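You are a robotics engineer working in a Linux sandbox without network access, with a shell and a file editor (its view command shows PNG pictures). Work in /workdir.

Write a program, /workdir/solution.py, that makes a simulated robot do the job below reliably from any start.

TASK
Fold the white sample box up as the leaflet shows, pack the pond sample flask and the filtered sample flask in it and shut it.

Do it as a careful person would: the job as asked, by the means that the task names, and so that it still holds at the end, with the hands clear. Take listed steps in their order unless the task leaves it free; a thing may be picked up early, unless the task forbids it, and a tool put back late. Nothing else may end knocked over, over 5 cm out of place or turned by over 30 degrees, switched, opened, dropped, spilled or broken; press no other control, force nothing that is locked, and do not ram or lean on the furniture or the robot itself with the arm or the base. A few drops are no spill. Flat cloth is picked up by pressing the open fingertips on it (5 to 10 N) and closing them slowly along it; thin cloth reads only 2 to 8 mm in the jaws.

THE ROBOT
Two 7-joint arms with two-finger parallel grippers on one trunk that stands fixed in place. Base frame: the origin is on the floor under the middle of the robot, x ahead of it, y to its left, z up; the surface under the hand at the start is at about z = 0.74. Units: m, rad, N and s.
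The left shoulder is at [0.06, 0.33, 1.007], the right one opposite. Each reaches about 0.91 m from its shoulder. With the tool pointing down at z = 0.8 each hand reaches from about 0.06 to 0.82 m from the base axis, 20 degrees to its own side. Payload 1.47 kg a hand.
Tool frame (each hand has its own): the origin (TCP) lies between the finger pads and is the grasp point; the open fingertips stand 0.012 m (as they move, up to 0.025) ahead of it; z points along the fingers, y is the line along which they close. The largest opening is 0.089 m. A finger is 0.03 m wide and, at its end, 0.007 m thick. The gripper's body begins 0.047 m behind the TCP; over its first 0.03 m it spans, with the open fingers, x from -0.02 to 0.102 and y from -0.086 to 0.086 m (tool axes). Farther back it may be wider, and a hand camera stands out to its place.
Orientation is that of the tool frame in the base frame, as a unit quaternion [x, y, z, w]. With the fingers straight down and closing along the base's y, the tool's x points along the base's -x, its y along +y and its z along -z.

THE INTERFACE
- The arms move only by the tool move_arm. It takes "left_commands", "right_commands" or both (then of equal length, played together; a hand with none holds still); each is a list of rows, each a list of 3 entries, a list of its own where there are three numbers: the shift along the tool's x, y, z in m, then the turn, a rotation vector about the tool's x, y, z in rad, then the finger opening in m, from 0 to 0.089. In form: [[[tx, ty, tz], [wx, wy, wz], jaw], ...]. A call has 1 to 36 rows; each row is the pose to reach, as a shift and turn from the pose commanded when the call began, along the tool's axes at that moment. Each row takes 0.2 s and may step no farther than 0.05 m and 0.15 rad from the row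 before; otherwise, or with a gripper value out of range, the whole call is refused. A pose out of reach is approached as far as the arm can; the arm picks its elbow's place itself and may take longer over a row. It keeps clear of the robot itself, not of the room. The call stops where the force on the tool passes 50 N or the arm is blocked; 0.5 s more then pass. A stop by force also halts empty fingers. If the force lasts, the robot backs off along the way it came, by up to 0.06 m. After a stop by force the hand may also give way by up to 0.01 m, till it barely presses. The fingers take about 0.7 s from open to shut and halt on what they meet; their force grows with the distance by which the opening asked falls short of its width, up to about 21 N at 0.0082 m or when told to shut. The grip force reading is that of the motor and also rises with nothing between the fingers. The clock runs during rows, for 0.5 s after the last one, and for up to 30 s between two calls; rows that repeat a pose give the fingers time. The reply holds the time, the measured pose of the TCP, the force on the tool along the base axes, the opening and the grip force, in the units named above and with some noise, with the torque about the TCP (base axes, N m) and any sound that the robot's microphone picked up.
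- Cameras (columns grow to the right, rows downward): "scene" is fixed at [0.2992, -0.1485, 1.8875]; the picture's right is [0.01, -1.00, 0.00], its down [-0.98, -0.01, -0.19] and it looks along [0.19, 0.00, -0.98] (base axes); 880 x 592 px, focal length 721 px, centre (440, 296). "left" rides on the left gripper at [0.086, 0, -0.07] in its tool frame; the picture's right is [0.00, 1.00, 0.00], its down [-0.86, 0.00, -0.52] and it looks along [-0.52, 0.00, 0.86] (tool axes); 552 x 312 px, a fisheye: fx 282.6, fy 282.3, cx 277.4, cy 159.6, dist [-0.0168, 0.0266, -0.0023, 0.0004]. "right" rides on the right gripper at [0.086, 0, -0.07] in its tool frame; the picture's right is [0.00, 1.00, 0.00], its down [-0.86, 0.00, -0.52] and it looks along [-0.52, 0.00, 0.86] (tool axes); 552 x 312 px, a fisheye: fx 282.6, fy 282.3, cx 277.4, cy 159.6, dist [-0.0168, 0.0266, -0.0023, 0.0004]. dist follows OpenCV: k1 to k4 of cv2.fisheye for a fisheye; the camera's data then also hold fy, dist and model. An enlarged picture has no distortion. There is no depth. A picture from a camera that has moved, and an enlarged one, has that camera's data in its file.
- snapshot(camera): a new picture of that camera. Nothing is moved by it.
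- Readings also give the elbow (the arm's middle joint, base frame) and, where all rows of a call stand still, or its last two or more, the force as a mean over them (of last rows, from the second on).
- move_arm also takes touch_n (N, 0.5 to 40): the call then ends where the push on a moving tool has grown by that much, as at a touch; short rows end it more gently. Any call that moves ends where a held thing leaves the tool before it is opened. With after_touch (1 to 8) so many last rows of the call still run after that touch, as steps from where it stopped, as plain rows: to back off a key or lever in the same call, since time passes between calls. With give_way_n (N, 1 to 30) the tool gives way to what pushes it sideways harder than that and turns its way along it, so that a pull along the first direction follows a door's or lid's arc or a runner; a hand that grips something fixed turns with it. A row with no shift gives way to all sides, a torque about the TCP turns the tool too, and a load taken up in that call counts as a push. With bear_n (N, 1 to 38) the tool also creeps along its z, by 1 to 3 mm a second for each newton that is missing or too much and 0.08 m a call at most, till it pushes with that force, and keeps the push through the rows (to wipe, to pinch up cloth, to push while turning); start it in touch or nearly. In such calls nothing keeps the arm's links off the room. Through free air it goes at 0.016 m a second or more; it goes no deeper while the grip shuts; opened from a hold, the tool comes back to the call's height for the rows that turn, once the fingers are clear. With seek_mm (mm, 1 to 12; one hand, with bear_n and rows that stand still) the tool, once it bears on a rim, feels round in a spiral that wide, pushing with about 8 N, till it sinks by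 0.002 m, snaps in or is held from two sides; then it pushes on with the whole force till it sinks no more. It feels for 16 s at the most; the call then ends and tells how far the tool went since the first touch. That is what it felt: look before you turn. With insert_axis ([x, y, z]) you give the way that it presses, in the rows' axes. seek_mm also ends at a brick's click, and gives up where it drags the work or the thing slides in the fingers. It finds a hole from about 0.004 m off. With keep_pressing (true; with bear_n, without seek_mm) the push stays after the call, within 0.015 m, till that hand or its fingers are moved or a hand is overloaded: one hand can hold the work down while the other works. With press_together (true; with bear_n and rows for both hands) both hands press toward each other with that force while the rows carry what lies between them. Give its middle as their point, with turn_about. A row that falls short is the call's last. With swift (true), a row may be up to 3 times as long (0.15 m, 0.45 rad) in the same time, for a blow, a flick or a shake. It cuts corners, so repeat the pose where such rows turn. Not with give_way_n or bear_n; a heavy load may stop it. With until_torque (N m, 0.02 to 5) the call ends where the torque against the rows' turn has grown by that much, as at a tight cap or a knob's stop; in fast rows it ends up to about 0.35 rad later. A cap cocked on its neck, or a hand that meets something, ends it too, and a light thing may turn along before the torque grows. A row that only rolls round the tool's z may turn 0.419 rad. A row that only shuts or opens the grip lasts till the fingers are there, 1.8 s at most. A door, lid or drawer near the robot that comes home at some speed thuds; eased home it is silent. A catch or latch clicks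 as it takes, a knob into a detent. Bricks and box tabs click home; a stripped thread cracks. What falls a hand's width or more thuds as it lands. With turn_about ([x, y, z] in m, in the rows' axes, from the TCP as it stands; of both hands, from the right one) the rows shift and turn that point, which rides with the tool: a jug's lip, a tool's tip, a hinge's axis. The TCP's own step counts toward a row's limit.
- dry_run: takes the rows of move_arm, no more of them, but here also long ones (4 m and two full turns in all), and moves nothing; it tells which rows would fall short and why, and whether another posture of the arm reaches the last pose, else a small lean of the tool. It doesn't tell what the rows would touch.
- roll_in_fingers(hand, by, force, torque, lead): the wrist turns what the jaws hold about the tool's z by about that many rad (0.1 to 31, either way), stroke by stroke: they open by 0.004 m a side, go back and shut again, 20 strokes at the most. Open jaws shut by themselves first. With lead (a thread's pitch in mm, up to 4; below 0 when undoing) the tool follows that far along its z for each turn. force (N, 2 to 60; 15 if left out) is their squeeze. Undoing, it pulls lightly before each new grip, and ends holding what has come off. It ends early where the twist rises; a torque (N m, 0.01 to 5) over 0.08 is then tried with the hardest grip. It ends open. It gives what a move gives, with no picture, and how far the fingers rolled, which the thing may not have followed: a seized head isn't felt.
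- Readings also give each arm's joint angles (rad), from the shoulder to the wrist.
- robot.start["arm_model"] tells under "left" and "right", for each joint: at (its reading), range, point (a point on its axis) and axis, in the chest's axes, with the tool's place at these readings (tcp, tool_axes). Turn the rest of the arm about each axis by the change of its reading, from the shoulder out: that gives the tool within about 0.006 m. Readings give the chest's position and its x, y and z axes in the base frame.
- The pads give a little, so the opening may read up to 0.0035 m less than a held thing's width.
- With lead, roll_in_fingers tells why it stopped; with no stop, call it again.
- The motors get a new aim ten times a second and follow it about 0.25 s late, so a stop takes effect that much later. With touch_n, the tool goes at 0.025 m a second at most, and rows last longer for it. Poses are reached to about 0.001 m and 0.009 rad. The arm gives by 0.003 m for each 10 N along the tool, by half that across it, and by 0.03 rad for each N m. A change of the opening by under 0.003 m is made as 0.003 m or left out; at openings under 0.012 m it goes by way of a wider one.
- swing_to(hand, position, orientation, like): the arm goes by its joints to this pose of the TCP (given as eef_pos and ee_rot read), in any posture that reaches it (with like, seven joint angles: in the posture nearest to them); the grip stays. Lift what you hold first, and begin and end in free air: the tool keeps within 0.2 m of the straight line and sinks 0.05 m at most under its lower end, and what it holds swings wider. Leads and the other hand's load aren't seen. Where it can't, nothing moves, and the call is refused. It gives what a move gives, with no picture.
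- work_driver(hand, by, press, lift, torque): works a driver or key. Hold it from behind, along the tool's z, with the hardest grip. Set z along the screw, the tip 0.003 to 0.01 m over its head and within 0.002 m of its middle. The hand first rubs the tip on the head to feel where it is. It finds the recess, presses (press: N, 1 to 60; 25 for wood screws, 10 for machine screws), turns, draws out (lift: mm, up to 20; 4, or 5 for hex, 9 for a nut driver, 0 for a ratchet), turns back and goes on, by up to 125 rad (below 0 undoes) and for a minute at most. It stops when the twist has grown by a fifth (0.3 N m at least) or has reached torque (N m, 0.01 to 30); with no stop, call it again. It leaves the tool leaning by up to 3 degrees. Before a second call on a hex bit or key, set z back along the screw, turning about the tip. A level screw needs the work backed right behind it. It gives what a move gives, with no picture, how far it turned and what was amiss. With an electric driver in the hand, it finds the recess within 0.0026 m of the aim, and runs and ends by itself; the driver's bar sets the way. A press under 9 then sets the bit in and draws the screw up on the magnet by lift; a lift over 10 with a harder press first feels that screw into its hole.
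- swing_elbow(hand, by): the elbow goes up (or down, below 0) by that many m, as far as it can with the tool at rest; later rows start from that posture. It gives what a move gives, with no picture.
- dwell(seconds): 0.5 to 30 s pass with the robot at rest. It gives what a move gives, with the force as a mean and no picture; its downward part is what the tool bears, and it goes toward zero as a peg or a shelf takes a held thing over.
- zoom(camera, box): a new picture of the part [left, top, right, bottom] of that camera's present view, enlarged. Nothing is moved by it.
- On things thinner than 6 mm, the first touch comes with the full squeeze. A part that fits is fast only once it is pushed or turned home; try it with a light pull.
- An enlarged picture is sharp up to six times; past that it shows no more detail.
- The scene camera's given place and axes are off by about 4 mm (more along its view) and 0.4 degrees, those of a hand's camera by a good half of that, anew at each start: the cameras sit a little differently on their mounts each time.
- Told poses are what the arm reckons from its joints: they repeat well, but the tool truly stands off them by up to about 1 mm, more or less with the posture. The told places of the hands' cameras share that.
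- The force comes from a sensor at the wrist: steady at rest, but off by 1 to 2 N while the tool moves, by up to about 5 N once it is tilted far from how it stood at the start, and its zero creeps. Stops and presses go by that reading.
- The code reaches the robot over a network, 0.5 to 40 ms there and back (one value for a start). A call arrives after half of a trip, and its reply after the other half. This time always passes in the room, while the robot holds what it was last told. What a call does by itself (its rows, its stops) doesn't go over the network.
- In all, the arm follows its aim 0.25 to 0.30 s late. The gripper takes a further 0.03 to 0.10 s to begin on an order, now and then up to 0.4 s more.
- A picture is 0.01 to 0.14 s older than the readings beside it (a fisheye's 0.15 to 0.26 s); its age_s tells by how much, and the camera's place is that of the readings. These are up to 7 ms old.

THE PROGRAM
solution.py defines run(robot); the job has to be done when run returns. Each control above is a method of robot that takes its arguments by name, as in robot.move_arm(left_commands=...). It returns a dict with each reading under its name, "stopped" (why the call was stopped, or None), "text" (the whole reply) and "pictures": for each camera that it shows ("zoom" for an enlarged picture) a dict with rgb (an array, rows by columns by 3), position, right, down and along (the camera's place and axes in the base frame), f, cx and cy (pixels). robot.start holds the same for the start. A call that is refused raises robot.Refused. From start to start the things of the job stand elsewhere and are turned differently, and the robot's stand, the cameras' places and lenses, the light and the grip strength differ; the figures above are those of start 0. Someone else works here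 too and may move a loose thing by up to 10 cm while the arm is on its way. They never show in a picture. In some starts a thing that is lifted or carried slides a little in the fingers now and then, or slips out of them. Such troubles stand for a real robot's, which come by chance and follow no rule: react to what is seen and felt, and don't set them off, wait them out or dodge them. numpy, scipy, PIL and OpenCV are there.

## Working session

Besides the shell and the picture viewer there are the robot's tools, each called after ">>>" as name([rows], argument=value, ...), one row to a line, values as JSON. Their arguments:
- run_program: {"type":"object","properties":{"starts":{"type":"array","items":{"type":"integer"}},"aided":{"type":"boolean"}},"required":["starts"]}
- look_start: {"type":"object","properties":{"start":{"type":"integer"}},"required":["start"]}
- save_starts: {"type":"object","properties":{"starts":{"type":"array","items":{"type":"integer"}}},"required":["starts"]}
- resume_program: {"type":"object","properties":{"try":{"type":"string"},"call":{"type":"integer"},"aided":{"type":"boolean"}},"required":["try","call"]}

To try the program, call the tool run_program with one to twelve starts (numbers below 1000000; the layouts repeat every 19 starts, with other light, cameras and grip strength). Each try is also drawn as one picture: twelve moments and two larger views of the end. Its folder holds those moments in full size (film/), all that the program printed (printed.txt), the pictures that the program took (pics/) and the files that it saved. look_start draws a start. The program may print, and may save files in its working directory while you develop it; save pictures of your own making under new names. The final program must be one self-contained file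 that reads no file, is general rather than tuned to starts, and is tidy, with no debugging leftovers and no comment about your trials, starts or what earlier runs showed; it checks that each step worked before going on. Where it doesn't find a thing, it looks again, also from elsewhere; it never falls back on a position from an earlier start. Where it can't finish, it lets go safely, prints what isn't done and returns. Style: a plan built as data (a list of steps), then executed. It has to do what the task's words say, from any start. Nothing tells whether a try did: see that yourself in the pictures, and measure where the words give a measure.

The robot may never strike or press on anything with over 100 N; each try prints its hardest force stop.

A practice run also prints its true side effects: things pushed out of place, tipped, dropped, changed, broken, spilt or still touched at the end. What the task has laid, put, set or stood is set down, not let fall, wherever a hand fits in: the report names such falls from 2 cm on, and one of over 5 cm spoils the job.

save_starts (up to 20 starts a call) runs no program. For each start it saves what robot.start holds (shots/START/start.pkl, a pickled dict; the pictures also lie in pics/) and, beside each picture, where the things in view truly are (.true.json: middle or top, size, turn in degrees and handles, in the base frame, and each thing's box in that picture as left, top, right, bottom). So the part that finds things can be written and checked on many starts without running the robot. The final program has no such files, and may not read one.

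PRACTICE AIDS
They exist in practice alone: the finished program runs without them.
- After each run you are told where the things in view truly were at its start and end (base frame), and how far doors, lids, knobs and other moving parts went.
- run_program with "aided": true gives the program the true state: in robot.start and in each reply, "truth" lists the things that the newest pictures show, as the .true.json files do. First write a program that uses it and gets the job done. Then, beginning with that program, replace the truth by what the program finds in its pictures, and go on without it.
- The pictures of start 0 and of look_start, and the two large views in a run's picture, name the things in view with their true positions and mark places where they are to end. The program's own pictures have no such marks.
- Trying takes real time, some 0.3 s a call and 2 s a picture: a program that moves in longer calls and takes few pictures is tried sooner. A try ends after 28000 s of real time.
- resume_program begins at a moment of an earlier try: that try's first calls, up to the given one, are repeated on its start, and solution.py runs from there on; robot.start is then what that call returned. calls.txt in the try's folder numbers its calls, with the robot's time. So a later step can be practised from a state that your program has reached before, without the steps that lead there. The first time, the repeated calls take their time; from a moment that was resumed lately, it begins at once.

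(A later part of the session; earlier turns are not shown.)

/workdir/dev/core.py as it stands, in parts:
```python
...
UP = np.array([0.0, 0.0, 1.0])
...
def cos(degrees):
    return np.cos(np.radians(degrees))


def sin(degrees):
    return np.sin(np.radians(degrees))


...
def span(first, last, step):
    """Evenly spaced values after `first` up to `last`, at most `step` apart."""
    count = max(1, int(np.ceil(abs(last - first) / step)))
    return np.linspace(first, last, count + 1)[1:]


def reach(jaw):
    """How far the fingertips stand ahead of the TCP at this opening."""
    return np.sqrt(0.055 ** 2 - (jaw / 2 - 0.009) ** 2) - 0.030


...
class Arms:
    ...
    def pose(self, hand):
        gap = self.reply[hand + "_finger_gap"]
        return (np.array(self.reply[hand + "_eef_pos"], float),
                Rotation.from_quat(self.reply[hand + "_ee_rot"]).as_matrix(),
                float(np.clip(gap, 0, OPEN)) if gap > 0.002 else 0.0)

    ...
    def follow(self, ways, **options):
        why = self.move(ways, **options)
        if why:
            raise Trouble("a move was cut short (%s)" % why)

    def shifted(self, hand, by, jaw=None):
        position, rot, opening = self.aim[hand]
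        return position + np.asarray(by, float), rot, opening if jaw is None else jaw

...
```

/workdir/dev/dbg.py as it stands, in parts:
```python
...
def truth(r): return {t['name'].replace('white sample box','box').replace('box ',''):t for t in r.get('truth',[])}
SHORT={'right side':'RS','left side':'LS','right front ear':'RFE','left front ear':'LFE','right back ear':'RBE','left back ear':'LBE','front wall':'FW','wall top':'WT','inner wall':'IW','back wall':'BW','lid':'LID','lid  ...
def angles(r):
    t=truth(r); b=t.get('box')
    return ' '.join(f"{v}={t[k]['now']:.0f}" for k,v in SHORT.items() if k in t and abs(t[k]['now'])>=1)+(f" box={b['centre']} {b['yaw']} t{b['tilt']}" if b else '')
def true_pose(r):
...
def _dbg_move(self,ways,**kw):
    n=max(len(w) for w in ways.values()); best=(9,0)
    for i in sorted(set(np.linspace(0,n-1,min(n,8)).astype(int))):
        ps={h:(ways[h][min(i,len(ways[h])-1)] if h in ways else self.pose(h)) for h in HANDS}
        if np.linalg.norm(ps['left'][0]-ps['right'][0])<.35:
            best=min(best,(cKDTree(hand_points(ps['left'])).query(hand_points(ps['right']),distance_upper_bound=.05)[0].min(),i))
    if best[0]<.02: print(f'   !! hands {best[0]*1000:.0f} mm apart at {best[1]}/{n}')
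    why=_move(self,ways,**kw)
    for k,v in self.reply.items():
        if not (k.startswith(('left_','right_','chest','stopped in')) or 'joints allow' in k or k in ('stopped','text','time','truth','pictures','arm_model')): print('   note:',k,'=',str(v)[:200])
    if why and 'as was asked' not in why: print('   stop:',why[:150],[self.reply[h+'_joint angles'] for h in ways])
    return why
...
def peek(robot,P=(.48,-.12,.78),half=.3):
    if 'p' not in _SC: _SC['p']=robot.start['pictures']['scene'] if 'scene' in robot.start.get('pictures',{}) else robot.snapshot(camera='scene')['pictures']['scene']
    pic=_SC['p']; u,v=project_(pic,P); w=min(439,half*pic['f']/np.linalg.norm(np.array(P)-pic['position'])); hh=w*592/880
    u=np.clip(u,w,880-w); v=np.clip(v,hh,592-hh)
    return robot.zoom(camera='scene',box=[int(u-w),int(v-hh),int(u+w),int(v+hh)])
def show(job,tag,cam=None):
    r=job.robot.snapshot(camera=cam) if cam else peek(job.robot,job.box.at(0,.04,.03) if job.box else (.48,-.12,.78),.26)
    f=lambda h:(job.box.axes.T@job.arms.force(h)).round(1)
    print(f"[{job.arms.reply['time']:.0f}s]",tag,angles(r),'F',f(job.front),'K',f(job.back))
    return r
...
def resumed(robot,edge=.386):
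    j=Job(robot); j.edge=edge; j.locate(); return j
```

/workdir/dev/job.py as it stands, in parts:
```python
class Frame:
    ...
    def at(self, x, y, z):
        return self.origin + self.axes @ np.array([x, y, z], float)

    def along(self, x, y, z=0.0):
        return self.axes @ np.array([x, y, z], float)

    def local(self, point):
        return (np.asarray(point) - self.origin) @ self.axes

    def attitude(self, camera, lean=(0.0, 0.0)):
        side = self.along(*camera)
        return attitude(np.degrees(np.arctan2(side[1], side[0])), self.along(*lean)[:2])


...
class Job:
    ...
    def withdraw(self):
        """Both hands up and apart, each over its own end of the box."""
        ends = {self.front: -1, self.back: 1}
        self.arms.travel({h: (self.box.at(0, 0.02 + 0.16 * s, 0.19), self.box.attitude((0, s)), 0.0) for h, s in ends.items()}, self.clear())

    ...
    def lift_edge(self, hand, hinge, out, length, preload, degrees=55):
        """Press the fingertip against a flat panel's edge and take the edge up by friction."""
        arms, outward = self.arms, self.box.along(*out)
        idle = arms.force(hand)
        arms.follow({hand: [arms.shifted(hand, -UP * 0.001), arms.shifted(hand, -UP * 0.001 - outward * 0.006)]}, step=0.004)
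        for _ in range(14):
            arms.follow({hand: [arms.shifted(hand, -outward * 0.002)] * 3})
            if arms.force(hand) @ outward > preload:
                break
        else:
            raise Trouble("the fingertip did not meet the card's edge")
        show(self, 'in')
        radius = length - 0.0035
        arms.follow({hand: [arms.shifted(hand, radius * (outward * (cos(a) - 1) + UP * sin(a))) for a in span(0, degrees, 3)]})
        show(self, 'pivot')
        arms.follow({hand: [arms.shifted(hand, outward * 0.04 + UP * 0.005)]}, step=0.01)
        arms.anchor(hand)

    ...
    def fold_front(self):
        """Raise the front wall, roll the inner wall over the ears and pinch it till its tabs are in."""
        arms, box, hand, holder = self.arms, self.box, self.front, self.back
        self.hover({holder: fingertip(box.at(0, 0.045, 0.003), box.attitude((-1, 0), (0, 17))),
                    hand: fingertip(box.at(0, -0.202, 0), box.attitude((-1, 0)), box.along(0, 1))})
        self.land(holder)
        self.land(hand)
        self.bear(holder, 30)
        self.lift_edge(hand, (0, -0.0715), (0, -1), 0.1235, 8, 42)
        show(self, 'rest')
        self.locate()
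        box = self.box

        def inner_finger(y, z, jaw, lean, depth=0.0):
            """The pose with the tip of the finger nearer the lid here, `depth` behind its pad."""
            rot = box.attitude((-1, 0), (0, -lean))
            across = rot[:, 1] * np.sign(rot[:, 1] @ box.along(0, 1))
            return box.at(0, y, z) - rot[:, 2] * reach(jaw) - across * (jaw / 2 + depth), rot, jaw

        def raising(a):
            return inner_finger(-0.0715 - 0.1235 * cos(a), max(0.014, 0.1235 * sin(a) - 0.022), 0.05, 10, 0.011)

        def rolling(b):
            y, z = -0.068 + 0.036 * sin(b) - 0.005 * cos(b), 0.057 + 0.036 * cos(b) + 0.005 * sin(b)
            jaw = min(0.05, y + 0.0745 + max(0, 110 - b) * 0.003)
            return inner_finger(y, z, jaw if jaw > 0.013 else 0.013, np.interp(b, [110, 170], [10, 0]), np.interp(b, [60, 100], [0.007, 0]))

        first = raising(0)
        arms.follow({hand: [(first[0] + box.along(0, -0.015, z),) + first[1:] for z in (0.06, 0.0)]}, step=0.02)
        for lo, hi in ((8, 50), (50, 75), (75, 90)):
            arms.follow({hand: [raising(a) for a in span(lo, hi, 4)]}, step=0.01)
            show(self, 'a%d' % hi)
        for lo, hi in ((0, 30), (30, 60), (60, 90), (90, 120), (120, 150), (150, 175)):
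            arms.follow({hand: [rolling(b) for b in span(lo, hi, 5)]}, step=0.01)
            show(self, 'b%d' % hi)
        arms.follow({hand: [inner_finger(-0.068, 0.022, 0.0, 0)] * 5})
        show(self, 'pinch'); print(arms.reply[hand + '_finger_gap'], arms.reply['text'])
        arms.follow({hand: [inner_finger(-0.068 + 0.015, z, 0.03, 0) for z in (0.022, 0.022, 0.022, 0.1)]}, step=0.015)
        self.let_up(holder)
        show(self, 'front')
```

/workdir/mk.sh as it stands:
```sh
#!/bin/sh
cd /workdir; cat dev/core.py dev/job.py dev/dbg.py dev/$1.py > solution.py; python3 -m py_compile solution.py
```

```bash
cd /workdir && grep -v "^left\|^right\|^chest" runs/021_start1/printed.txt | sed 's/RS=.* LBE=[-0-9]*//' | cut -c1-200 | sed -n 8,26p; cat runs/021_start1/calls.txt | tr '\n' ';' | sed 's/ s move_arm//g' | cut -c1-3000 | tail -c 1300
```

```text
[242s] turned  box=[0.507, -0.165, 0.742] 180.0 t0 F [ 4.6 -4.8 19.1] K [-0.3 -1.1 -0.7]
[255s] ear  box=[0.507, -0.165, 0.742] 180.0 t0 F [ 4.8 -4.7 19.4] K [ 0.4 -0.2  0.1]
[262s] fork  box=[0.507, -0.165, 0.742] 180.0 t0 F [ 4.6 -4.4 18.9] K [-0.2 -0.2  0.2]
[267s] turned  box=[0.507, -0.166, 0.742] 180.0 t0 F [ 4.7 -4.  18.8] K [ 0.7 -1.2  0.1]
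[280s] ear  box=[0.507, -0.166, 0.742] 180.0 t0 F [ 4.5 -5.1 20.3] K [ 0.2 -0.1 -0.2]
[303s] in  box=[0.508, -0.165, 0.741] 180.0 t0 F [ 2.2 -8.9  4.2] K [ 8.4  4.6 29.1]
[307s] pivot  FW=1 WT=-1 IW=-1 box=[0.509, -0.165, 0.741] 180.0 t0 F [-0.2 -0.  -0.4] K [ 7.8  4.2 29.2]
[308s] rest  FW=1 WT=-1 IW=-1 box=[0.509, -0.165, 0.741] 180.0 t0 F [-0.   0.1 -0.6] K [ 7.4  4.3 28.9]
[313s] a50  FW=1 WT=-1 IW=-1 box=[0.509, -0.165, 0.741] 180.0 t0 F [ 0.1  0.1 -0.2] K [ 6.8  4.  28.2]
[315s] a75  FW=1 WT=-1 IW=-1 box=[0.509, -0.165, 0.741] 180.0 t0 F [ 0.2  0.1 -0.2] K [ 6.5  3.9 28.4]
[317s] a90  FW=1 WT=-1 IW=-1 box=[0.509, -0.165, 0.741] 180.0 t0 F [-0.1 -0.4 -0.4] K [ 6.3  3.7 28.3]
[319s] b30  FW=1 WT=-1 IW=-1 box=[0.509, -0.165, 0.741] 180.0 t0 F [-0.2  0.2 -0.2] K [ 7.   4.  28.9]
[320s] b60  FW=1 WT=-1 IW=-1 box=[0.509, -0.165, 0.741] 180.0 t0 F [ 0.1 -0.1 -0.3] K [ 6.4  3.8 28.4]
[322s] b90  FW=1 WT=-1 IW=-1 box=[0.509, -0.165, 0.741] 180.0 t0 F [-0.1 -0.1 -0.1] K [ 5.9  3.7 28.3]
[324s] b120  FW=1 WT=-1 IW=-1 box=[0.509, -0.165, 0.741] 180.0 t0 F [ 0.3  0.  -0.6] K [ 6.2  3.8 28.7]
   !! hands 18 mm apart at 3/6
[326s] b150  FW=1 WT=-1 IW=-1 box=[0.51, -0.164, 0.741] 180.0 t0 F [-0.   0.1 -0.2] K [ 6.3  3.3 30.3]
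   !! hands 18 mm apart at 0/5
[328s] b175  FW=1 WT=-1 IW=-1 box=[0.51, -0.164, 0.741] 180.0 t0 F [ 0.  -0.1 -0.2] K [ 6.1  3.2 30. ]
8;79 159.8 s snapshot;80 159.9 s zoom;81 159.9 s zoom;82 160.8;83 161.6;84 161.6 s zoom;85 163.1;86 165.0;87 166.5;88 169.0;89 171.3;90 172.1;91 174.6;92 174.6 s zoom;93 180.0;94 180.0 s zoom;95 188.5 s dwell;96 192.8;97 192.8 s zoom;98 196.6;99 197.4;100 200.0;101 200.0 s zoom;102 205.4;103 205.4 s zoom;104 213.9 s dwell;105 217.8;106 217.8 s zoom;107 218.8;108 218.8 s zoom;109 223.0;110 224.6;111 224.6 s zoom;112 225.8;113 227.5;114 229.0;115 231.6;116 233.3;117 234.1;118 236.8;119 236.8 s zoom;120 242.1;121 242.1 s zoom;122 250.7 s dwell;123 254.8;124 254.8 s zoom;125 258.3;126 259.2;127 261.7;128 261.8 s zoom;129 267.1;130 267.1 s zoom;131 275.6 s dwell;132 279.8;133 279.8 s zoom;134 280.8;135 280.9 s zoom;136 285.0;137 285.7;138 285.7 s zoom;139 289.7;140 291.6;141 293.2;142 294.6;143 297.1;144 298.3;145 299.4;146 300.5;147 301.7;148 302.8;149 302.8 s zoom;150 306.9;151 307.0 s zoom;152 308.5;153 308.5 s zoom;154 308.5 s zoom;155 310.5;156 313.4;157 313.4 s zoom;158 315.4;159 315.4 s zoom;160 316.9;161 316.9 s zoom;162 318.7;163 318.7 s zoom;164 320.4;165 320.4 s zoom;166 322.2;167 322.2 s zoom;168 324.0;169 324.0 s zoom;170 326.3;171 326.3 s zoom;172 327.8;173 327.8 s zoom;174 329.6;175 329.6 s zoom;176 332.4;177 333.5;178 333.5 s zoom;179 338.8;180 339.6;181 339.6 s zoom;
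```

```bash
cd /workdir && python3 - <<'E'
s=open('dev/job.py').read()
s=s.replace('''        arms.follow({hand: [arms.shifted(hand, radius * (outward * (cos(a) - 1) + UP * sin(a))) for a in span(0, degrees, 3)]})
        show(self, 'pivot')
''','''        way = [arms.shifted(hand, radius * (outward * (cos(a) - 1) + UP * sin(a))) for a in span(0, degrees, 0.17 / length)]
        for k in range(0, len(way), STEP):
            arms.follow({hand: way[k:k + STEP]})
            show(self, 'pivot')
''')
s=s.replace("0.1235, 8, 42)","0.1235, 14, 42)").replace("; print(arms.reply[hand + '_finger_gap'], arms.reply['text'])","; print(arms.reply[hand + '_finger_gap'])")
s=s.replace("        show(self, 'rest')\n","        show(self, 'rest')\n        if truth(peek(self.robot))['front wall']['now']<5: return\n")
open('dev/job.py','w').write(s)
s=open('dev/dbg.py').read()
s=s.replace("for k,v in SHORT.items() if k in t and abs(t[k]['now'])>=1)","for k,v in SHORT.items() if k in t and abs(t[k]['now'])>=1 and v not in HIDE)")
s=s.replace("""f" box={b['centre']} {b['yaw']} t{b['tilt']}" if b""","""f" @{b['centre'][0]:.3f},{b['centre'][1]:.3f} {b['yaw']:.0f}"+(f" t{b['tilt']}" if b['tilt'] else '') if b""")
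s=s.replace("or 'joints allow' in k","or 'joints allow' in k or 'stops so far' in k")
s+="\nHIDE=()\nSTEP=99\n"
open('dev/dbg.py','w').write(s)
E
cat > dev/t3.py <<'E'
HIDE=('RBE','LBE','LS','LFE'); STEP=6
def run(robot):
    j=resumed(robot)
    j.fold_front()
    j.withdraw(); show(j,'end')
E
./mk.sh t3
```

```text
(no output)
```

>>> resume_program(try="021_start1", call=137, aided=true)

```text
start 1: the program ran to its end; ended at 323 s after 34 calls; force stops 0; side effects: none; picture: runs/022_start1/film.png
truly, at the start (base frame, m): white sample box middle [0.579, -0.029, 0.741], turned 144.0 degrees; pond sample flask middle [0.485, 0.226, 0.749], turned 130.0 degrees; white sample box inside top [0.578, -0.03, 0.743], turned 144.0 degrees; filtered sample flask middle [0.749, 0.177, 0.749], turned -43.0 degrees; white sample box lid middle [0.464, -0.189, 0.741], turned to -0.0 degrees (shut 90.0, open 0.0); white sample box right lid wing middle [0.377, -0.131, 0.741], turned to 0.0 degrees (shut 90.0, open 0.0); white sample box back wall middle [0.52, -0.111, 0.741], turned to -0.0 degrees (shut 90.0, open 0.0); white sample box right back ear middle [0.428, -0.041, 0.741], turned to 0.0 degrees (shut 90.0, open 0.0); white sample box lid flap middle [0.411, -0.263, 0.741], turned to -0.0 degrees (shut 90.0, open 0.0); white sample box left lid wing middle [0.547, -0.252, 0.741], turned to 0.0 degrees (shut 90.0, open 0.0); white sample box right side middle [0.484, 0.039, 0.741], turned to -0.0 degrees (shut 90.0, open 0.0); white sample box left back ear middle [0.616, -0.175, 0.741], turned to 0.0 degrees (shut 90.0, open 0.0); white sample box left side middle [0.673, -0.096, 0.741], turned to -0.0 degrees (shut 90.0, open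 0.0); white sample box front wall middle [0.638, 0.054, 0.741], turned to -0.0 degrees (shut 90.0, open 0.0); white sample box right front ear middle [0.541, 0.118, 0.741], turned to -0.0 degrees (shut 90.0, open 0.0); white sample box wall top middle [0.657, 0.081, 0.741], turned to -0.0 degrees (shut 90.0, open 0.0)
truly, at the end (base frame, m): white sample box middle [0.509, -0.166, 0.741], turned 180.0 degrees; pond sample flask middle [0.485, 0.226, 0.749], turned 130.0 degrees; filtered sample flask middle [0.749, 0.177, 0.749], turned -43.0 degrees; white sample box right front ear middle [0.445, -0.096, 0.776], turned to 88.0 degrees (shut 90.0, open 0.0); white sample box left front ear middle [0.572, -0.097, 0.776], turned to 87.7 degrees (shut 90.0, open 0.0); white sample box lid middle [0.508, -0.363, 0.742], turned to -0.1 degrees (shut 90.0, open 0.0); white sample box wall top middle [0.509, -0.032, 0.742], turned to 4.4 degrees (shut 90.0, open 0.0); white sample box inner wall middle [0.509, 0.001, 0.744], turned to -1.6 degrees (shut 90.0, open 0.0); white sample box front wall middle [0.509, -0.064, 0.742], turned to 0.1 degrees (shut 90.0, open 0.0); white sample box right back ear middle [0.445, -0.235, 0.776], turned to 88.3 degrees (shut 90.0, open 0.0); white sample box left back ear middle [0.571, -0.235, 0.776], turned to 88.0 degrees (shut 90.0, open 0.0); white sample box back wall middle [0.508, -0.267, 0.742], turned to 0.1 degrees (shut 90.0, open 0.0); white sample box right lid wing middle [0.404, -0.366, 0.742], turned to 0.1 degrees (shut 90.0, open 0.0); white sample box left lid wing middle [0.612, -0.367, 0.742], turned to 0.1 degrees (shut 90.0, open 0.0); white sample box lid flap middle [0.507, -0.454, 0.742], turned to 0.1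 degrees (shut 90.0, open 0.0); white sample box right side middle [0.416, -0.165, 0.771], turned to 78.9 degrees (shut 90.0, open 0.0)
truly, parts that move: white sample box lid turns from 90 (shut) to 0 (open) degrees: -0 at the start, -0.1 to 0.5 on the way, -0.1 at the end; white sample box right lid wing turns from 90 (shut) to 0 (open) degrees: 0 at the start, 0 to 0.2 on the way, 0.1 at the end; white sample box back wall turns from 90 (shut) to 0 (open) degrees: -0 at the start, -0.7 to 0.2 on the way, 0.1 at the end; white sample box right back ear turns from 90 (shut) to 0 (open) degrees: 0 at the start, -1 to 149.1 on the way, 88.3 at the end; white sample box lid flap turns from 90 (shut) to 0 (open) degrees: -0 at the start, -0 to 0.1 on the way, 0.1 at the end; white sample box left lid wing turns from 90 (shut) to 0 (open) degrees: 0 at the start, 0 to 0.1 on the way, 0.1 at the end; white sample box right side turns from 90 (shut) to 0 (open) degrees: -0 at the start, -0 to 84.4 on the way, 78.9 at the end; white sample box left back ear turns from 90 (shut) to 0 (open) degrees: 0 at the start, -1.1 to 148.6 on the way, 88 at the end
[306s] in RS=79 RFE=88 @0.509,-0.165 180 F [  3.6 -15.    7. ] K [ 7.2  4.5 28.8]
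[308s] pivot RS=79 RFE=88 WT=6 IW=6 @0.509,-0.166 180 F [ -0.2 -11.6   0.8] K [ 6.8  5.  29.1]
[310s] pivot RS=79 RFE=88 FW=3 WT=13 IW=13 @0.509,-0.166 180 F [ 0.2 -9.6  1.9] K [ 6.9  4.9 28.8]
[312s] pivot RS=79 RFE=88 FW=8 WT=19 IW=15 @0.509,-0.166 180 F [-0.2 -7.   1.9] K [ 6.9  5.  28.6]
[314s] pivot RS=79 RFE=88 WT=4 IW=-2 @0.509,-0.166 180 F [ 0.   0.  -0.1] K [ 6.6  4.7 28.9]
[315s] pivot RS=79 RFE=88 WT=4 IW=-2 @0.509,-0.166 180 F [ 0.  -0.2 -0.3] K [ 6.4  4.7 28.8]
[316s] pivot RS=79 RFE=88 WT=4 IW=-2 @0.509,-0.166 180 F [-0.1 -0.1 -0.4] K [ 6.6  4.6 28.8]
[318s] rest RS=79 RFE=88 WT=4 IW=-2 @0.509,-0.166 180 F [ 0.1 -0.1 -0.1] K [ 6.3  5.3 28.9]
[323s] end RS=79 RFE=88 WT=4 IW=-2 @0.509,-0.166 180 F [ 0.1 -0.1 -0.1] K [0.6 0.1 0.1]
```

```bash
cd /workdir && python3 - <<'E'
s=open('dev/job.py').read()
s=s.replace("self.lift_edge(hand, (0, -0.0715), (0, -1), 0.1235, 14, 42)","self.lift_edge(hand, (0, -0.133), (0, -1), 0.062, 14, 60)")
s=s.replace("['front wall']['now']<5","['wall top']['now']<5")
a=s.index("        def inner_finger"); b=s.index("        def rolling")
s=s[:a]+'''        def inner_finger(y, z, jaw, lean, depth=0.0, up=0.0):
            """The pose with this point of the finger nearer the lid here: `up` from its tip, `depth` behind its pad."""
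            rot = box.attitude((-1, 0), (0, -lean))
            across = rot[:, 1] * np.sign(rot[:, 1] @ box.along(0, 1))
            return box.at(0, y, z) - rot[:, 2] * (reach(jaw) - up) - across * (jaw / 2 + depth), rot, jaw

        def raising(a):
            b = np.interp(a, [0, 15], [20, 30])
            out, up = (0.0615, np.interp(a, [30, 50], [0.014, 0.025])) if a <= 50 else (0.046, 0.01)
            return inner_finger(-0.0715 - 0.062 * cos(a) - out * cos(a + b) - 0.0015 * sin(a + b), 0.0015 + 0.062 * sin(a) + out * sin(a + b),
                                0.05 * (a > 55), np.interp(a, [20, 50], [35, 10]), 0.0135, up)

'''+s[b:]
s=s.replace("((8, 50), (50, 75), (75, 90))","((-4, 12), (12, 30), (30, 50), (50, 70), (70, 90))").replace("((0, 30), (30, 60), (60, 90)","((30, 60), (60, 90)")
s=s.replace("box.along(0, -0.015, z),) + first[1:] for z in (0.06, 0.0)]","box.along(0, -0.02, z),) + first[1:] for z in (0.04, 0.0)]")
open('dev/job.py','w').write(s)
E
sed -i 's/STEP=6/STEP=8/' dev/t3.py; ./mk.sh t3
```

```text
(no output)
```

>>> resume_program(try="021_start1", call=137, aided=true)

```text
start 1: the program ran to its end; ended at 321 s after 29 calls; force stops 0; side effects: none; picture: runs/023_start1/film.png
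truly, at the start (base frame, m): white sample box middle [0.579, -0.029, 0.741], turned 144.0 degrees; pond sample flask middle [0.485, 0.226, 0.749], turned 130.0 degrees; white sample box inside top [0.578, -0.03, 0.743], turned 144.0 degrees; filtered sample flask middle [0.749, 0.177, 0.749], turned -43.0 degrees; white sample box lid middle [0.464, -0.189, 0.741], turned to -0.0 degrees (shut 90.0, open 0.0); white sample box right lid wing middle [0.377, -0.131, 0.741], turned to 0.0 degrees (shut 90.0, open 0.0); white sample box back wall middle [0.52, -0.111, 0.741], turned to -0.0 degrees (shut 90.0, open 0.0); white sample box right back ear middle [0.428, -0.041, 0.741], turned to 0.0 degrees (shut 90.0, open 0.0); white sample box lid flap middle [0.411, -0.263, 0.741], turned to -0.0 degrees (shut 90.0, open 0.0); white sample box left lid wing middle [0.547, -0.252, 0.741], turned to 0.0 degrees (shut 90.0, open 0.0); white sample box right side middle [0.484, 0.039, 0.741], turned to -0.0 degrees (shut 90.0, open 0.0); white sample box left back ear middle [0.616, -0.175, 0.741], turned to 0.0 degrees (shut 90.0, open 0.0); white sample box left side middle [0.673, -0.096, 0.741], turned to -0.0 degrees (shut 90.0, open 0.0); white sample box front wall middle [0.638, 0.054, 0.741], turned to -0.0 degrees (shut 90.0, open 0.0); white sample box right front ear middle [0.541, 0.118, 0.741], turned to -0.0 degrees (shut 90.0, open 0.0); white sample box wall top middle [0.657, 0.081, 0.741], turned to -0.0 degrees (shut 90.0, open 0.0)
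truly, at the end (base frame, m): white sample box middle [0.509, -0.166, 0.741], turned 180.0 degrees; pond sample flask middle [0.485, 0.226, 0.749], turned 130.0 degrees; filtered sample flask middle [0.749, 0.177, 0.749], turned -43.0 degrees; white sample box inner wall middle [0.51, -0.003, 0.755], turned to 26.7 degrees (shut 90.0, open 0.0); white sample box right front ear middle [0.446, -0.097, 0.776], turned to 88.0 degrees (shut 90.0, open 0.0); white sample box left front ear middle [0.573, -0.097, 0.776], turned to 87.7 degrees (shut 90.0, open 0.0); white sample box wall top middle [0.51, -0.032, 0.742], turned to -0.1 degrees (shut 90.0, open 0.0); white sample box lid middle [0.508, -0.364, 0.742], turned to -0.0 degrees (shut 90.0, open 0.0); white sample box front wall middle [0.51, -0.065, 0.742], turned to 0.0 degrees (shut 90.0, open 0.0); white sample box right back ear middle [0.446, -0.235, 0.776], turned to 88.3 degrees (shut 90.0, open 0.0); white sample box left back ear middle [0.572, -0.236, 0.776], turned to 88.0 degrees (shut 90.0, open 0.0); white sample box back wall middle [0.509, -0.268, 0.742], turned to 0.0 degrees (shut 90.0, open 0.0); white sample box right lid wing middle [0.404, -0.366, 0.742], turned to 0.1 degrees (shut 90.0, open 0.0); white sample box left lid wing middle [0.612, -0.367, 0.742], turned to 0.1 degrees (shut 90.0, open 0.0); white sample box lid flap middle [0.508, -0.455, 0.742], turned to 0.1 degrees (shut 90.0, open 0.0); white sample box right side middle [0.417, -0.166, 0.771], turned to 78.9 degrees (shut 90.0, open 0.0)
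truly, parts that move: white sample box lid turns from 90 (shut) to 0 (open) degrees: -0 at the start, -0.1 to -0 on the way, -0 at the end; white sample box right lid wing turns from 90 (shut) to 0 (open) degrees: 0 at the start, 0 to 0.1 on the way, 0.1 at the end; white sample box back wall turns from 90 (shut) to 0 (open) degrees: -0 at the start, -0 to 0.1 on the way, 0 at the end; white sample box right back ear turns from 90 (shut) to 0 (open) degrees: 0 at the start, 0 to 88.3 on the way, 88.3 at the end; white sample box lid flap turns from 90 (shut) to 0 (open) degrees: -0 at the start, -0 to 0.1 on the way, 0.1 at the end; white sample box left lid wing turns from 90 (shut) to 0 (open) degrees: 0 at the start, 0 to 0.1 on the way, 0.1 at the end; white sample box right side turns from 90 (shut) to 0 (open) degrees: -0 at the start, -0 to 78.9 on the way, 78.9 at the end; white sample box left back ear turns from 90 (shut) to 0 (open) degrees: 0 at the start, 0 to 88 on the way, 88 at the end
[308s] in RS=79 RFE=88 @0.509,-0.165 180 F [  2.9 -16.    7. ] K [ 6.9  4.8 28.6]
[310s] pivot RS=79 RFE=88 WT=9 IW=10 @0.509,-0.166 180 F [  1.1 -15.4   2.6] K [ 6.5  5.5 28.5]
[312s] pivot RS=79 RFE=88 WT=13 IW=35 @0.509,-0.166 180 F [  3.2 -12.8   9.2] K [ 6.1  5.8 28.3]
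[314s] pivot RS=79 RFE=88 WT=10 IW=61 @0.510,-0.166 180 F [ 0.9 -5.9  8.3] K [ 5.9  5.9 28.5]
[315s] rest RS=79 RFE=88 IW=27 @0.510,-0.166 180 F [-0.1 -0.2 -0.4] K [ 6.   5.9 28.7]
[321s] end RS=79 RFE=88 IW=27 @0.509,-0.166 180 F [ 0.1  0.2 -0.4] K [0.6 0.2 0. ]
```

```bash
cd /workdir && sed -i "s/\['wall top'\]\['now'\]<5/['inner wall']['now']<5/; s/b = np.interp(a, \[0, 15\], \[20, 30\])/b = np.interp(a, [0, 15], [25, 38])/; s/0.062, 14, 60)/0.062, 14, 55)/" dev/job.py && sed -i 's/STEP=8/STEP=99/' dev/t3.py; ./mk.sh t3
```

```text
(no output)
```

>>> resume_program(try="021_start1", call=137, aided=true)

```text
start 1: the program ran to its end; ended at 345 s after 51 calls; force stops 0; side effects: none; picture: runs/024_start1/film.png
truly, at the start (base frame, m): white sample box middle [0.579, -0.029, 0.741], turned 144.0 degrees; pond sample flask middle [0.485, 0.226, 0.749], turned 130.0 degrees; white sample box inside top [0.578, -0.03, 0.743], turned 144.0 degrees; filtered sample flask middle [0.749, 0.177, 0.749], turned -43.0 degrees; white sample box lid middle [0.464, -0.189, 0.741], turned to -0.0 degrees (shut 90.0, open 0.0); white sample box right lid wing middle [0.377, -0.131, 0.741], turned to 0.0 degrees (shut 90.0, open 0.0); white sample box back wall middle [0.52, -0.111, 0.741], turned to -0.0 degrees (shut 90.0, open 0.0); white sample box right back ear middle [0.428, -0.041, 0.741], turned to 0.0 degrees (shut 90.0, open 0.0); white sample box lid flap middle [0.411, -0.263, 0.741], turned to -0.0 degrees (shut 90.0, open 0.0); white sample box left lid wing middle [0.547, -0.252, 0.741], turned to 0.0 degrees (shut 90.0, open 0.0); white sample box right side middle [0.484, 0.039, 0.741], turned to -0.0 degrees (shut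 90.0, open 0.0); white sample box left back ear middle [0.616, -0.175, 0.741], turned to 0.0 degrees (shut 90.0, open 0.0); white sample box left side middle [0.673, -0.096, 0.741], turned to -0.0 degrees (shut 90.0, open 0.0); white sample box front wall middle [0.638, 0.054, 0.741], turned to -0.0 degrees (shut 90.0, open 0.0); white sample box right front ear middle [0.541, 0.118, 0.741], turned to -0.0 degrees (shut 90.0, open 0.0); white sample box wall top middle [0.657, 0.081, 0.741], turned to -0.0 degrees (shut 90.0, open 0.0)
truly, at the end (base frame, m): white sample box middle [0.509, -0.165, 0.741], turned 180.0 degrees; pond sample flask middle [0.485, 0.226, 0.749], turned 130.0 degrees; filtered sample flask middle [0.749, 0.177, 0.749], turned -43.0 degrees; white sample box inner wall middle [0.509, -0.074, 0.813], turned to 67.3 degrees (shut 90.0, open 0.0); white sample box wall top middle [0.509, -0.054, 0.79], turned to 18.7 degrees (shut 90.0, open 0.0); white sample box front wall middle [0.509, -0.074, 0.764], turned to 50.3 degrees (shut 90.0, open 0.0); white sample box left front ear middle [0.571, -0.096, 0.775], turned to 87.7 degrees (shut 90.0, open 0.0); white sample box right front ear middle [0.447, -0.096, 0.775], turned to 88.1 degrees (shut 90.0, open 0.0); white sample box lid middle [0.509, -0.362, 0.742], turned to -0.1 degrees (shut 90.0, open 0.0); white sample box left back ear middle [0.571, -0.234, 0.775], turned to 87.9 degrees (shut 90.0, open 0.0); white sample box right back ear middle [0.447, -0.234, 0.775], turned to 88.2 degrees (shut 90.0, open 0.0); white sample box back wall middle [0.509, -0.266, 0.742], turned to 0.1 degrees (shut 90.0, open 0.0); white sample box right lid wing middle [0.404, -0.365, 0.742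], turned to 0.1 degrees (shut 90.0, open 0.0); white sample box left lid wing middle [0.613, -0.366, 0.742], turned to 0.1 degrees (shut 90.0, open 0.0); white sample box lid flap middle [0.508, -0.453, 0.742], turned to 0.1 degrees (shut 90.0, open 0.0); white sample box left side middle [0.6, -0.165, 0.771], turned to 81.1 degrees (shut 90.0, open 0.0)
truly, parts that move: white sample box lid turns from 90 (shut) to 0 (open) degrees: -0 at the start, -0.4 to -0 on the way, -0.1 at the end; white sample box right lid wing turns from 90 (shut) to 0 (open) degrees: 0 at the start, 0 to 0.1 on the way, 0.1 at the end; white sample box back wall turns from 90 (shut) to 0 (open) degrees: -0 at the start, -0 to 0.3 on the way, 0.1 at the end; white sample box right back ear turns from 90 (shut) to 0 (open) degrees: 0 at the start, 0 to 88.3 on the way, 88.2 at the end; white sample box lid flap turns from 90 (shut) to 0 (open) degrees: -0 at the start, -0 to 0.1 on the way, 0.1 at the end; white sample box left lid wing turns from 90 (shut) to 0 (open) degrees: 0 at the start, 0 to 0.1 on the way, 0.1 at the end; white sample box right side turns from 90 (shut) to 0 (open) degrees: -0 at the start, -0 to 87 on the way, 81.5 at the end; white sample box left back ear turns from 90 (shut) to 0 (open) degrees: 0 at the start, 0 to 88 on the way, 87.9 at the end
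[307s] in RS=79 RFE=88 @0.509,-0.165 180 F [  2.8 -15.2   7.5] K [ 6.9  4.8 28.6]
[312s] pivot RS=79 RFE=88 WT=10 IW=53 @0.509,-0.166 180 F [ 2.6 -8.5  9.8] K [ 6.   5.4 28.5]
[314s] rest RS=79 RFE=88 IW=22 @0.510,-0.166 180 F [-0.1 -0.1 -0.4] K [ 6.   5.3 28.6]
[318s] a12 RS=79 RFE=88 FW=5 WT=6 IW=36 @0.510,-0.166 180 F [-0.8 -1.6 -0.4] K [ 6.4  6.  30.8]
[320s] a30 RS=79 RFE=88 FW=21 WT=9 IW=42 @0.510,-0.166 180 F [ 0.6 -2.  -0.6] K [ 6.   5.6 30.4]
[321s] a50 RS=79 RFE=88 FW=30 WT=14 IW=58 @0.510,-0.165 180 F [-0.2 -2.5  1. ] K [ 6.   5.6 30.4]
[323s] a70 RS=79 RFE=88 FW=46 WT=12 IW=62 @0.510,-0.165 180 F [-0.5 -1.9  1.3] K [ 6.1  5.4 30.9]
[325s] a90 RS=79 RFE=88 FW=63 WT=12 IW=69 @0.510,-0.165 180 F [-0.8 -1.3  2. ] K [ 5.8  5.4 30.7]
[326s] b60 RS=79 RFE=88 FW=69 WT=12 IW=81 @0.510,-0.165 180 F [-1.1 -1.1  1.6] K [ 5.8  5.4 30.6]
[328s] b90 RS=80 RFE=96 FW=85 WT=11 IW=87 @0.510,-0.165 180 F [0.2 0.  4.3] K [ 5.6  5.2 30.5]
   !! hands 20 mm apart at 5/6
[330s] b120 RS=82 RFE=106 FW=92 WT=6 IW=93 @0.510,-0.165 180 F [ 6.1 -2.8 19.6] K [ 4.5  5.  29.5]
   !! hands 18 mm apart at 3/6
[332s] b150 RS=83 RFE=105 FW=92 WT=6 IW=97 @0.510,-0.165 180 F [ 8.6 -3.7 33. ] K [ 3.7  4.7 28.9]
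   !! hands 18 mm apart at 0/5
[333s] b175 RS=84 RFE=103 FW=91 WT=5 IW=102 @0.510,-0.165 180 F [ 7.8  3.9 36.7] K [ 3.6  4.9 28.6]
[335s] pinch RS=87 RFE=90 FW=90 WT=41 IW=126 @0.510,-0.165 180 F [ 2.9  5.5 20.2] K [ 4.1  4.4 29.4]
0.0168
   !! hands 17 mm apart at 0/4
[340s] front RS=82 RFE=88 FW=50 WT=19 IW=67 @0.509,-0.165 180 F [-0.2  0.1 -0.5] K [-0.1  0.3  0.1]
   !! hands 14 mm apart at 0/17
[345s] end RFE=88 FW=50 WT=19 IW=67 @0.509,-0.165 180 F [-0.1  0.3 -0.5] K [-0.   0.2  0.4]
```

```bash
cd /workdir && ls runs/024_start1/pics | grep png | tr '\n' ' '; cat > dev/mont.py <<'E'
import sys,glob
from PIL import Image
# mont.py out cols scale crop(l,t,r,b or -) files...
out,cols,sc,crop=sys.argv[1],int(sys.argv[2]),float(sys.argv[3]),sys.argv[4]
ims=[Image.open(f).convert('RGB') for f in sys.argv[5:]]
if crop!='-': ims=[i.crop(tuple(map(int,crop.split(',')))) for i in ims]
ims=[i.resize((int(i.width*sc),int(i.height*sc)),Image.LANCZOS) for i in ims]
w,h=max(i.width for i in ims),max(i.height for i in ims)
M=Image.new('RGB',(w*cols,h*((len(ims)+cols-1)//cols)))
for k,i in enumerate(ims): M.paste(i,(k%cols*w,k//cols*h))
M.save(out)
E
python3 dev/mont.py a.png 3 1.0 200,130,640,520 $(ls runs/024_start1/pics/*zoom.png | tail -9 | head -6)
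```

```text
171_scene.png 172_zoom.png 187_zoom.png 189_zoom.png 191_zoom.png 192_zoom.png 193_zoom.png 197_zoom.png 199_zoom.png 201_zoom.png 203_zoom.png 205_zoom.png 207_zoom.png 209_zoom.png 211_zoom.png 213_zoom.png 215_zoom.png 218_zoom.png 221_zoom.png 224_zoom.png 
```

View /workdir/a.png

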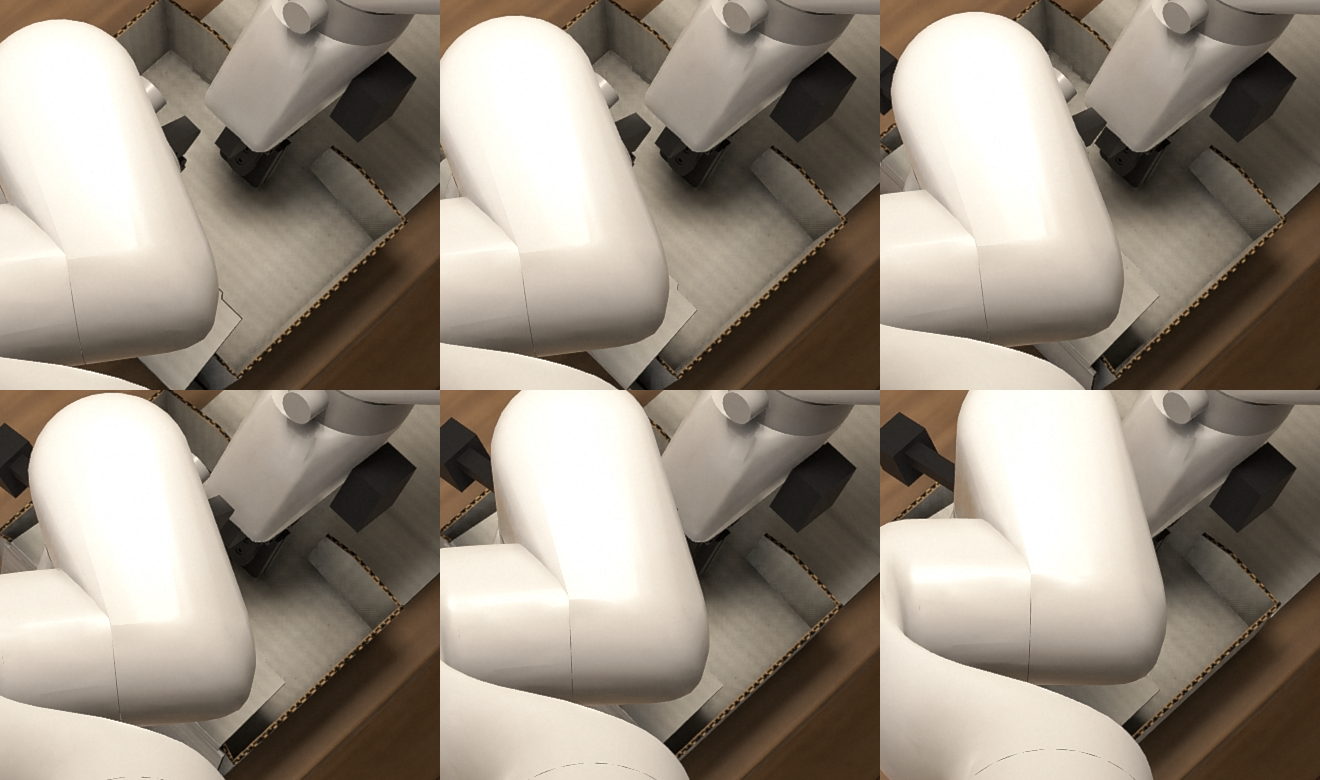

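```bash
cd /workdir && python3 - <<'E'
s=open('dev/dbg.py').read()
s=s.replace("""'K',f(job.back))""","""'K',f(job.back),*[f"{h[0]}tip {(job.box.local(job.arms.pose(h)[0]+job.arms.pose(h)[1][:,2]*reach(job.arms.pose(h)[2]))*1000).round().astype(int)} err {(job.box.axes.T@(job.arms.pose(h)[0]-job.arms.aim[h][0])*1000).round().astype(int)} j{job.arms.pose(h)[2]*1000:.0f}" for h in TIPS])""")
s=s.replace("def show(job,tag,cam=None):\n","def show(job,tag,cam=None):\n    cam=cam or CAM\n")
s+="TIPS=()\nCAM=None\n"
open('dev/dbg.py','w').write(s)
E
cat > dev/t3.py <<'E'
HIDE=('RBE','LBE'); TIPS=('left',); CAM='left'
def run(robot):
    j=resumed(robot)
    j.fold_front()
    j.withdraw(); show(j,'end')
E
./mk.sh t3
```

```text
(no output)
```

>>> resume_program(try="021_start1", call=137, aided=true)

```text
start 1: the program ran to its end; ended at 344 s after 51 calls; force stops 0; side effects: none; picture: runs/025_start1/film.png
truly, at the start (base frame, m): white sample box middle [0.579, -0.029, 0.741], turned 144.0 degrees; pond sample flask middle [0.485, 0.226, 0.749], turned 130.0 degrees; white sample box inside top [0.578, -0.03, 0.743], turned 144.0 degrees; filtered sample flask middle [0.749, 0.177, 0.749], turned -43.0 degrees; white sample box lid middle [0.464, -0.189, 0.741], turned to -0.0 degrees (shut 90.0, open 0.0); white sample box right lid wing middle [0.377, -0.131, 0.741], turned to 0.0 degrees (shut 90.0, open 0.0); white sample box back wall middle [0.52, -0.111, 0.741], turned to -0.0 degrees (shut 90.0, open 0.0); white sample box right back ear middle [0.428, -0.041, 0.741], turned to 0.0 degrees (shut 90.0, open 0.0); white sample box lid flap middle [0.411, -0.263, 0.741], turned to -0.0 degrees (shut 90.0, open 0.0); white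 sample box left lid wing middle [0.547, -0.252, 0.741], turned to 0.0 degrees (shut 90.0, open 0.0); white sample box right side middle [0.484, 0.039, 0.741], turned to -0.0 degrees (shut 90.0, open 0.0); white sample box left back ear middle [0.616, -0.175, 0.741], turned to 0.0 degrees (shut 90.0, open 0.0); white sample box left side middle [0.673, -0.096, 0.741], turned to -0.0 degrees (shut 90.0, open 0.0); white sample box front wall middle [0.638, 0.054, 0.741], turned to -0.0 degrees (shut 90.0, open 0.0); white sample box right front ear middle [0.541, 0.118, 0.741], turned to -0.0 degrees (shut 90.0, open 0.0); white sample box wall top middle [0.657, 0.081, 0.741], turned to -0.0 degrees (shut 90.0, open 0.0)
truly, at the end (base frame, m): white sample box middle [0.509, -0.165, 0.741], turned 180.0 degrees; pond sample flask middle [0.485, 0.226, 0.749], turned 130.0 degrees; white sample box inside top [0.509, -0.167, 0.743], turned 180.0 degrees; filtered sample flask middle [0.749, 0.177, 0.749], turned -43.0 degrees; white sample box inner wall middle [0.51, -0.075, 0.813], turned to 67.1 degrees (shut 90.0, open 0.0); white sample box wall top middle [0.51, -0.055, 0.79], turned to 18.9 degrees (shut 90.0, open 0.0); white sample box front wall middle [0.51, -0.075, 0.764], turned to 50.3 degrees (shut 90.0, open 0.0); white sample box left front ear middle [0.572, -0.096, 0.775], turned to 87.8 degrees (shut 90.0, open 0.0); white sample box right front ear middle [0.448, -0.096, 0.775], turned to 88.1 degrees (shut 90.0, open 0.0); white sample box lid middle [0.509, -0.362, 0.742], turned to -0.0 degrees (shut 90.0, open 0.0); white sample box left back ear middle [0.571, -0.235, 0.775], turned to 87.9 degrees (shut 90.0, open 0.0); white sample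 box right back ear middle [0.447, -0.234, 0.775], turned to 88.2 degrees (shut 90.0, open 0.0); white sample box back wall middle [0.509, -0.266, 0.742], turned to 0.0 degrees (shut 90.0, open 0.0); white sample box left lid wing middle [0.613, -0.366, 0.742], turned to 0.1 degrees (shut 90.0, open 0.0); white sample box right lid wing middle [0.405, -0.365, 0.742], turned to 0.1 degrees (shut 90.0, open 0.0); white sample box lid flap middle [0.509, -0.454, 0.742], turned to 0.1 degrees (shut 90.0, open 0.0)
truly, parts that move: white sample box lid turns from 90 (shut) to 0 (open) degrees: -0 at the start, -0.2 to -0 on the way, -0 at the end; white sample box right lid wing turns from 90 (shut) to 0 (open) degrees: 0 at the start, 0 to 0.1 on the way, 0.1 at the end; white sample box back wall turns from 90 (shut) to 0 (open) degrees: -0 at the start, -0 to 0.2 on the way, 0 at the end; white sample box right back ear turns from 90 (shut) to 0 (open) degrees: 0 at the start, 0 to 88.3 on the way, 88.2 at the end; white sample box lid flap turns from 90 (shut) to 0 (open) degrees: -0 at the start, -0 to 0.1 on the way, 0.1 at the end; white sample box left lid wing turns from 90 (shut) to 0 (open) degrees: 0 at the start, 0 to 0.1 on the way, 0.1 at the end; white sample box right side turns from 90 (shut) to 0 (open) degrees: -0 at the start, -0 to 87 on the way, 81.5 at the end; white sample box left back ear turns from 90 (shut) to 0 (open) degrees: 0 at the start, 0 to 88 on the way, 87.9 at the end
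[306s] in RS=79 LS=79 RFE=88 LFE=88 @0.509,-0.165 180 F [  3.4 -15.2   7.3] K [ 7.2  4.7 28.7] ltip [   0 -200    0] err [ -1 -10   1] j0
[311s] pivot RS=79 LS=79 RFE=88 LFE=88 WT=10 IW=53 @0.510,-0.166 180 F [ 3.  -8.4  9.4] K [ 6.4  5.3 28.4] ltip [  -1 -169   51] err [-1 -4  4] j0
[313s] rest RS=79 LS=79 RFE=88 LFE=88 IW=22 @0.510,-0.166 180 F [-0.2  0.1 -0.3] K [ 6.1  5.  28.3] ltip [   2 -205   52] err [0 0 0] j0
[317s] a12 RS=79 LS=79 RFE=88 LFE=88 FW=6 WT=6 IW=36 @0.510,-0.166 180 F [ 0.5 -2.6  0.3] K [ 7.   5.7 30.8] ltip [   0 -179   41] err [ 0 -1  1] j0
[319s] a30 RS=79 LS=79 RFE=88 LFE=88 FW=20 WT=9 IW=42 @0.510,-0.165 180 F [ 0.3 -1.7 -1. ] K [ 6.8  5.5 31.1] ltip [   0 -156   71] err [0 0 0] j0
[320s] a50 RS=79 LS=79 RFE=88 LFE=88 FW=30 WT=13 IW=57 @0.510,-0.165 180 F [ 0.2 -2.4  0.9] K [ 6.6  5.4 30.7] ltip [  -1 -125   85] err [-1 -1  1] j0
[322s] a70 RS=79 LS=79 RFE=88 LFE=88 FW=46 WT=12 IW=63 @0.510,-0.165 180 F [-1.3 -1.8  0.9] K [ 6.9  5.4 31. ] ltip [  -1 -116   88] err [-1  0  1] j50
[324s] a90 RS=79 LS=79 RFE=88 LFE=88 FW=64 WT=12 IW=69 @0.510,-0.165 180 F [-1.1 -1.2  1.8] K [ 6.5  5.2 30.5] ltip [  0 -81  84] err [0 0 1] j50
[325s] b60 RS=79 LS=79 RFE=88 LFE=88 FW=70 WT=12 IW=80 @0.510,-0.165 180 F [-0.9 -1.   2. ] K [ 6.2  5.3 30.7] ltip [ -1 -71  75] err [0 0 1] j50
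[327s] b90 RS=79 LS=79 RFE=95 LFE=91 FW=85 WT=11 IW=87 @0.510,-0.165 180 F [0.4 0.  4.2] K [ 5.9  5.  30. ] ltip [ -1 -57  61] err [-1  1  3] j50
[329s] b120 RS=82 LS=81 RFE=106 LFE=101 FW=92 WT=6 IW=93 @0.510,-0.165 180 F [ 5.9 -2.2 19.6] K [ 5.   4.6 29.5] ltip [ -1 -49  56] err [-1  5 15] j44
   !! hands 18 mm apart at 3/6
[331s] b150 RS=83 LS=82 RFE=104 LFE=100 FW=92 WT=5 IW=97 @0.510,-0.165 180 F [ 9.1 -2.7 32.7] K [ 4.7  4.8 29. ] ltip [ -1 -50  54] err [-1  9 26] j44
   !! hands 19 mm apart at 0/5
[332s] b175 RS=84 LS=83 RFE=102 LFE=98 FW=91 WT=4 IW=103 @0.510,-0.165 180 F [ 7.3  4.9 35.2] K [ 4.3  4.4 28.8] ltip [ -1 -51  53] err [-1 15 30] j42
[334s] pinch RS=87 LS=87 RFE=90 LFE=90 FW=90 WT=41 IW=125 @0.510,-0.165 180 F [ 2.7  5.1 19.6] K [ 4.8  4.6 29.6] ltip [ -1 -65  24] err [0 0 0] j17
0.0168
   !! hands 18 mm apart at 0/4
[338s] front RS=82 LS=81 RFE=88 LFE=88 FW=50 WT=19 IW=67 @0.509,-0.165 180 F [-0.2  0.3 -0.1] K [0.1 0.2 0.2] ltip [ -1 -67  99] err [-1  1 -1] j30
   !! hands 16 mm apart at 0/17
[344s] end RFE=88 LFE=88 FW=50 WT=19 IW=67 @0.509,-0.165 180 F [ 0.  -0.2 -0.5] K [0.6 0.1 0.3] ltip [   0 -140  166] err [0 0 0] j0
```

```bash
cd /workdir && python3 dev/mont.py a.png 3 .85 - $(ls runs/025_start1/pics/*left.png | tail -12)
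```

```text
(no output)
```

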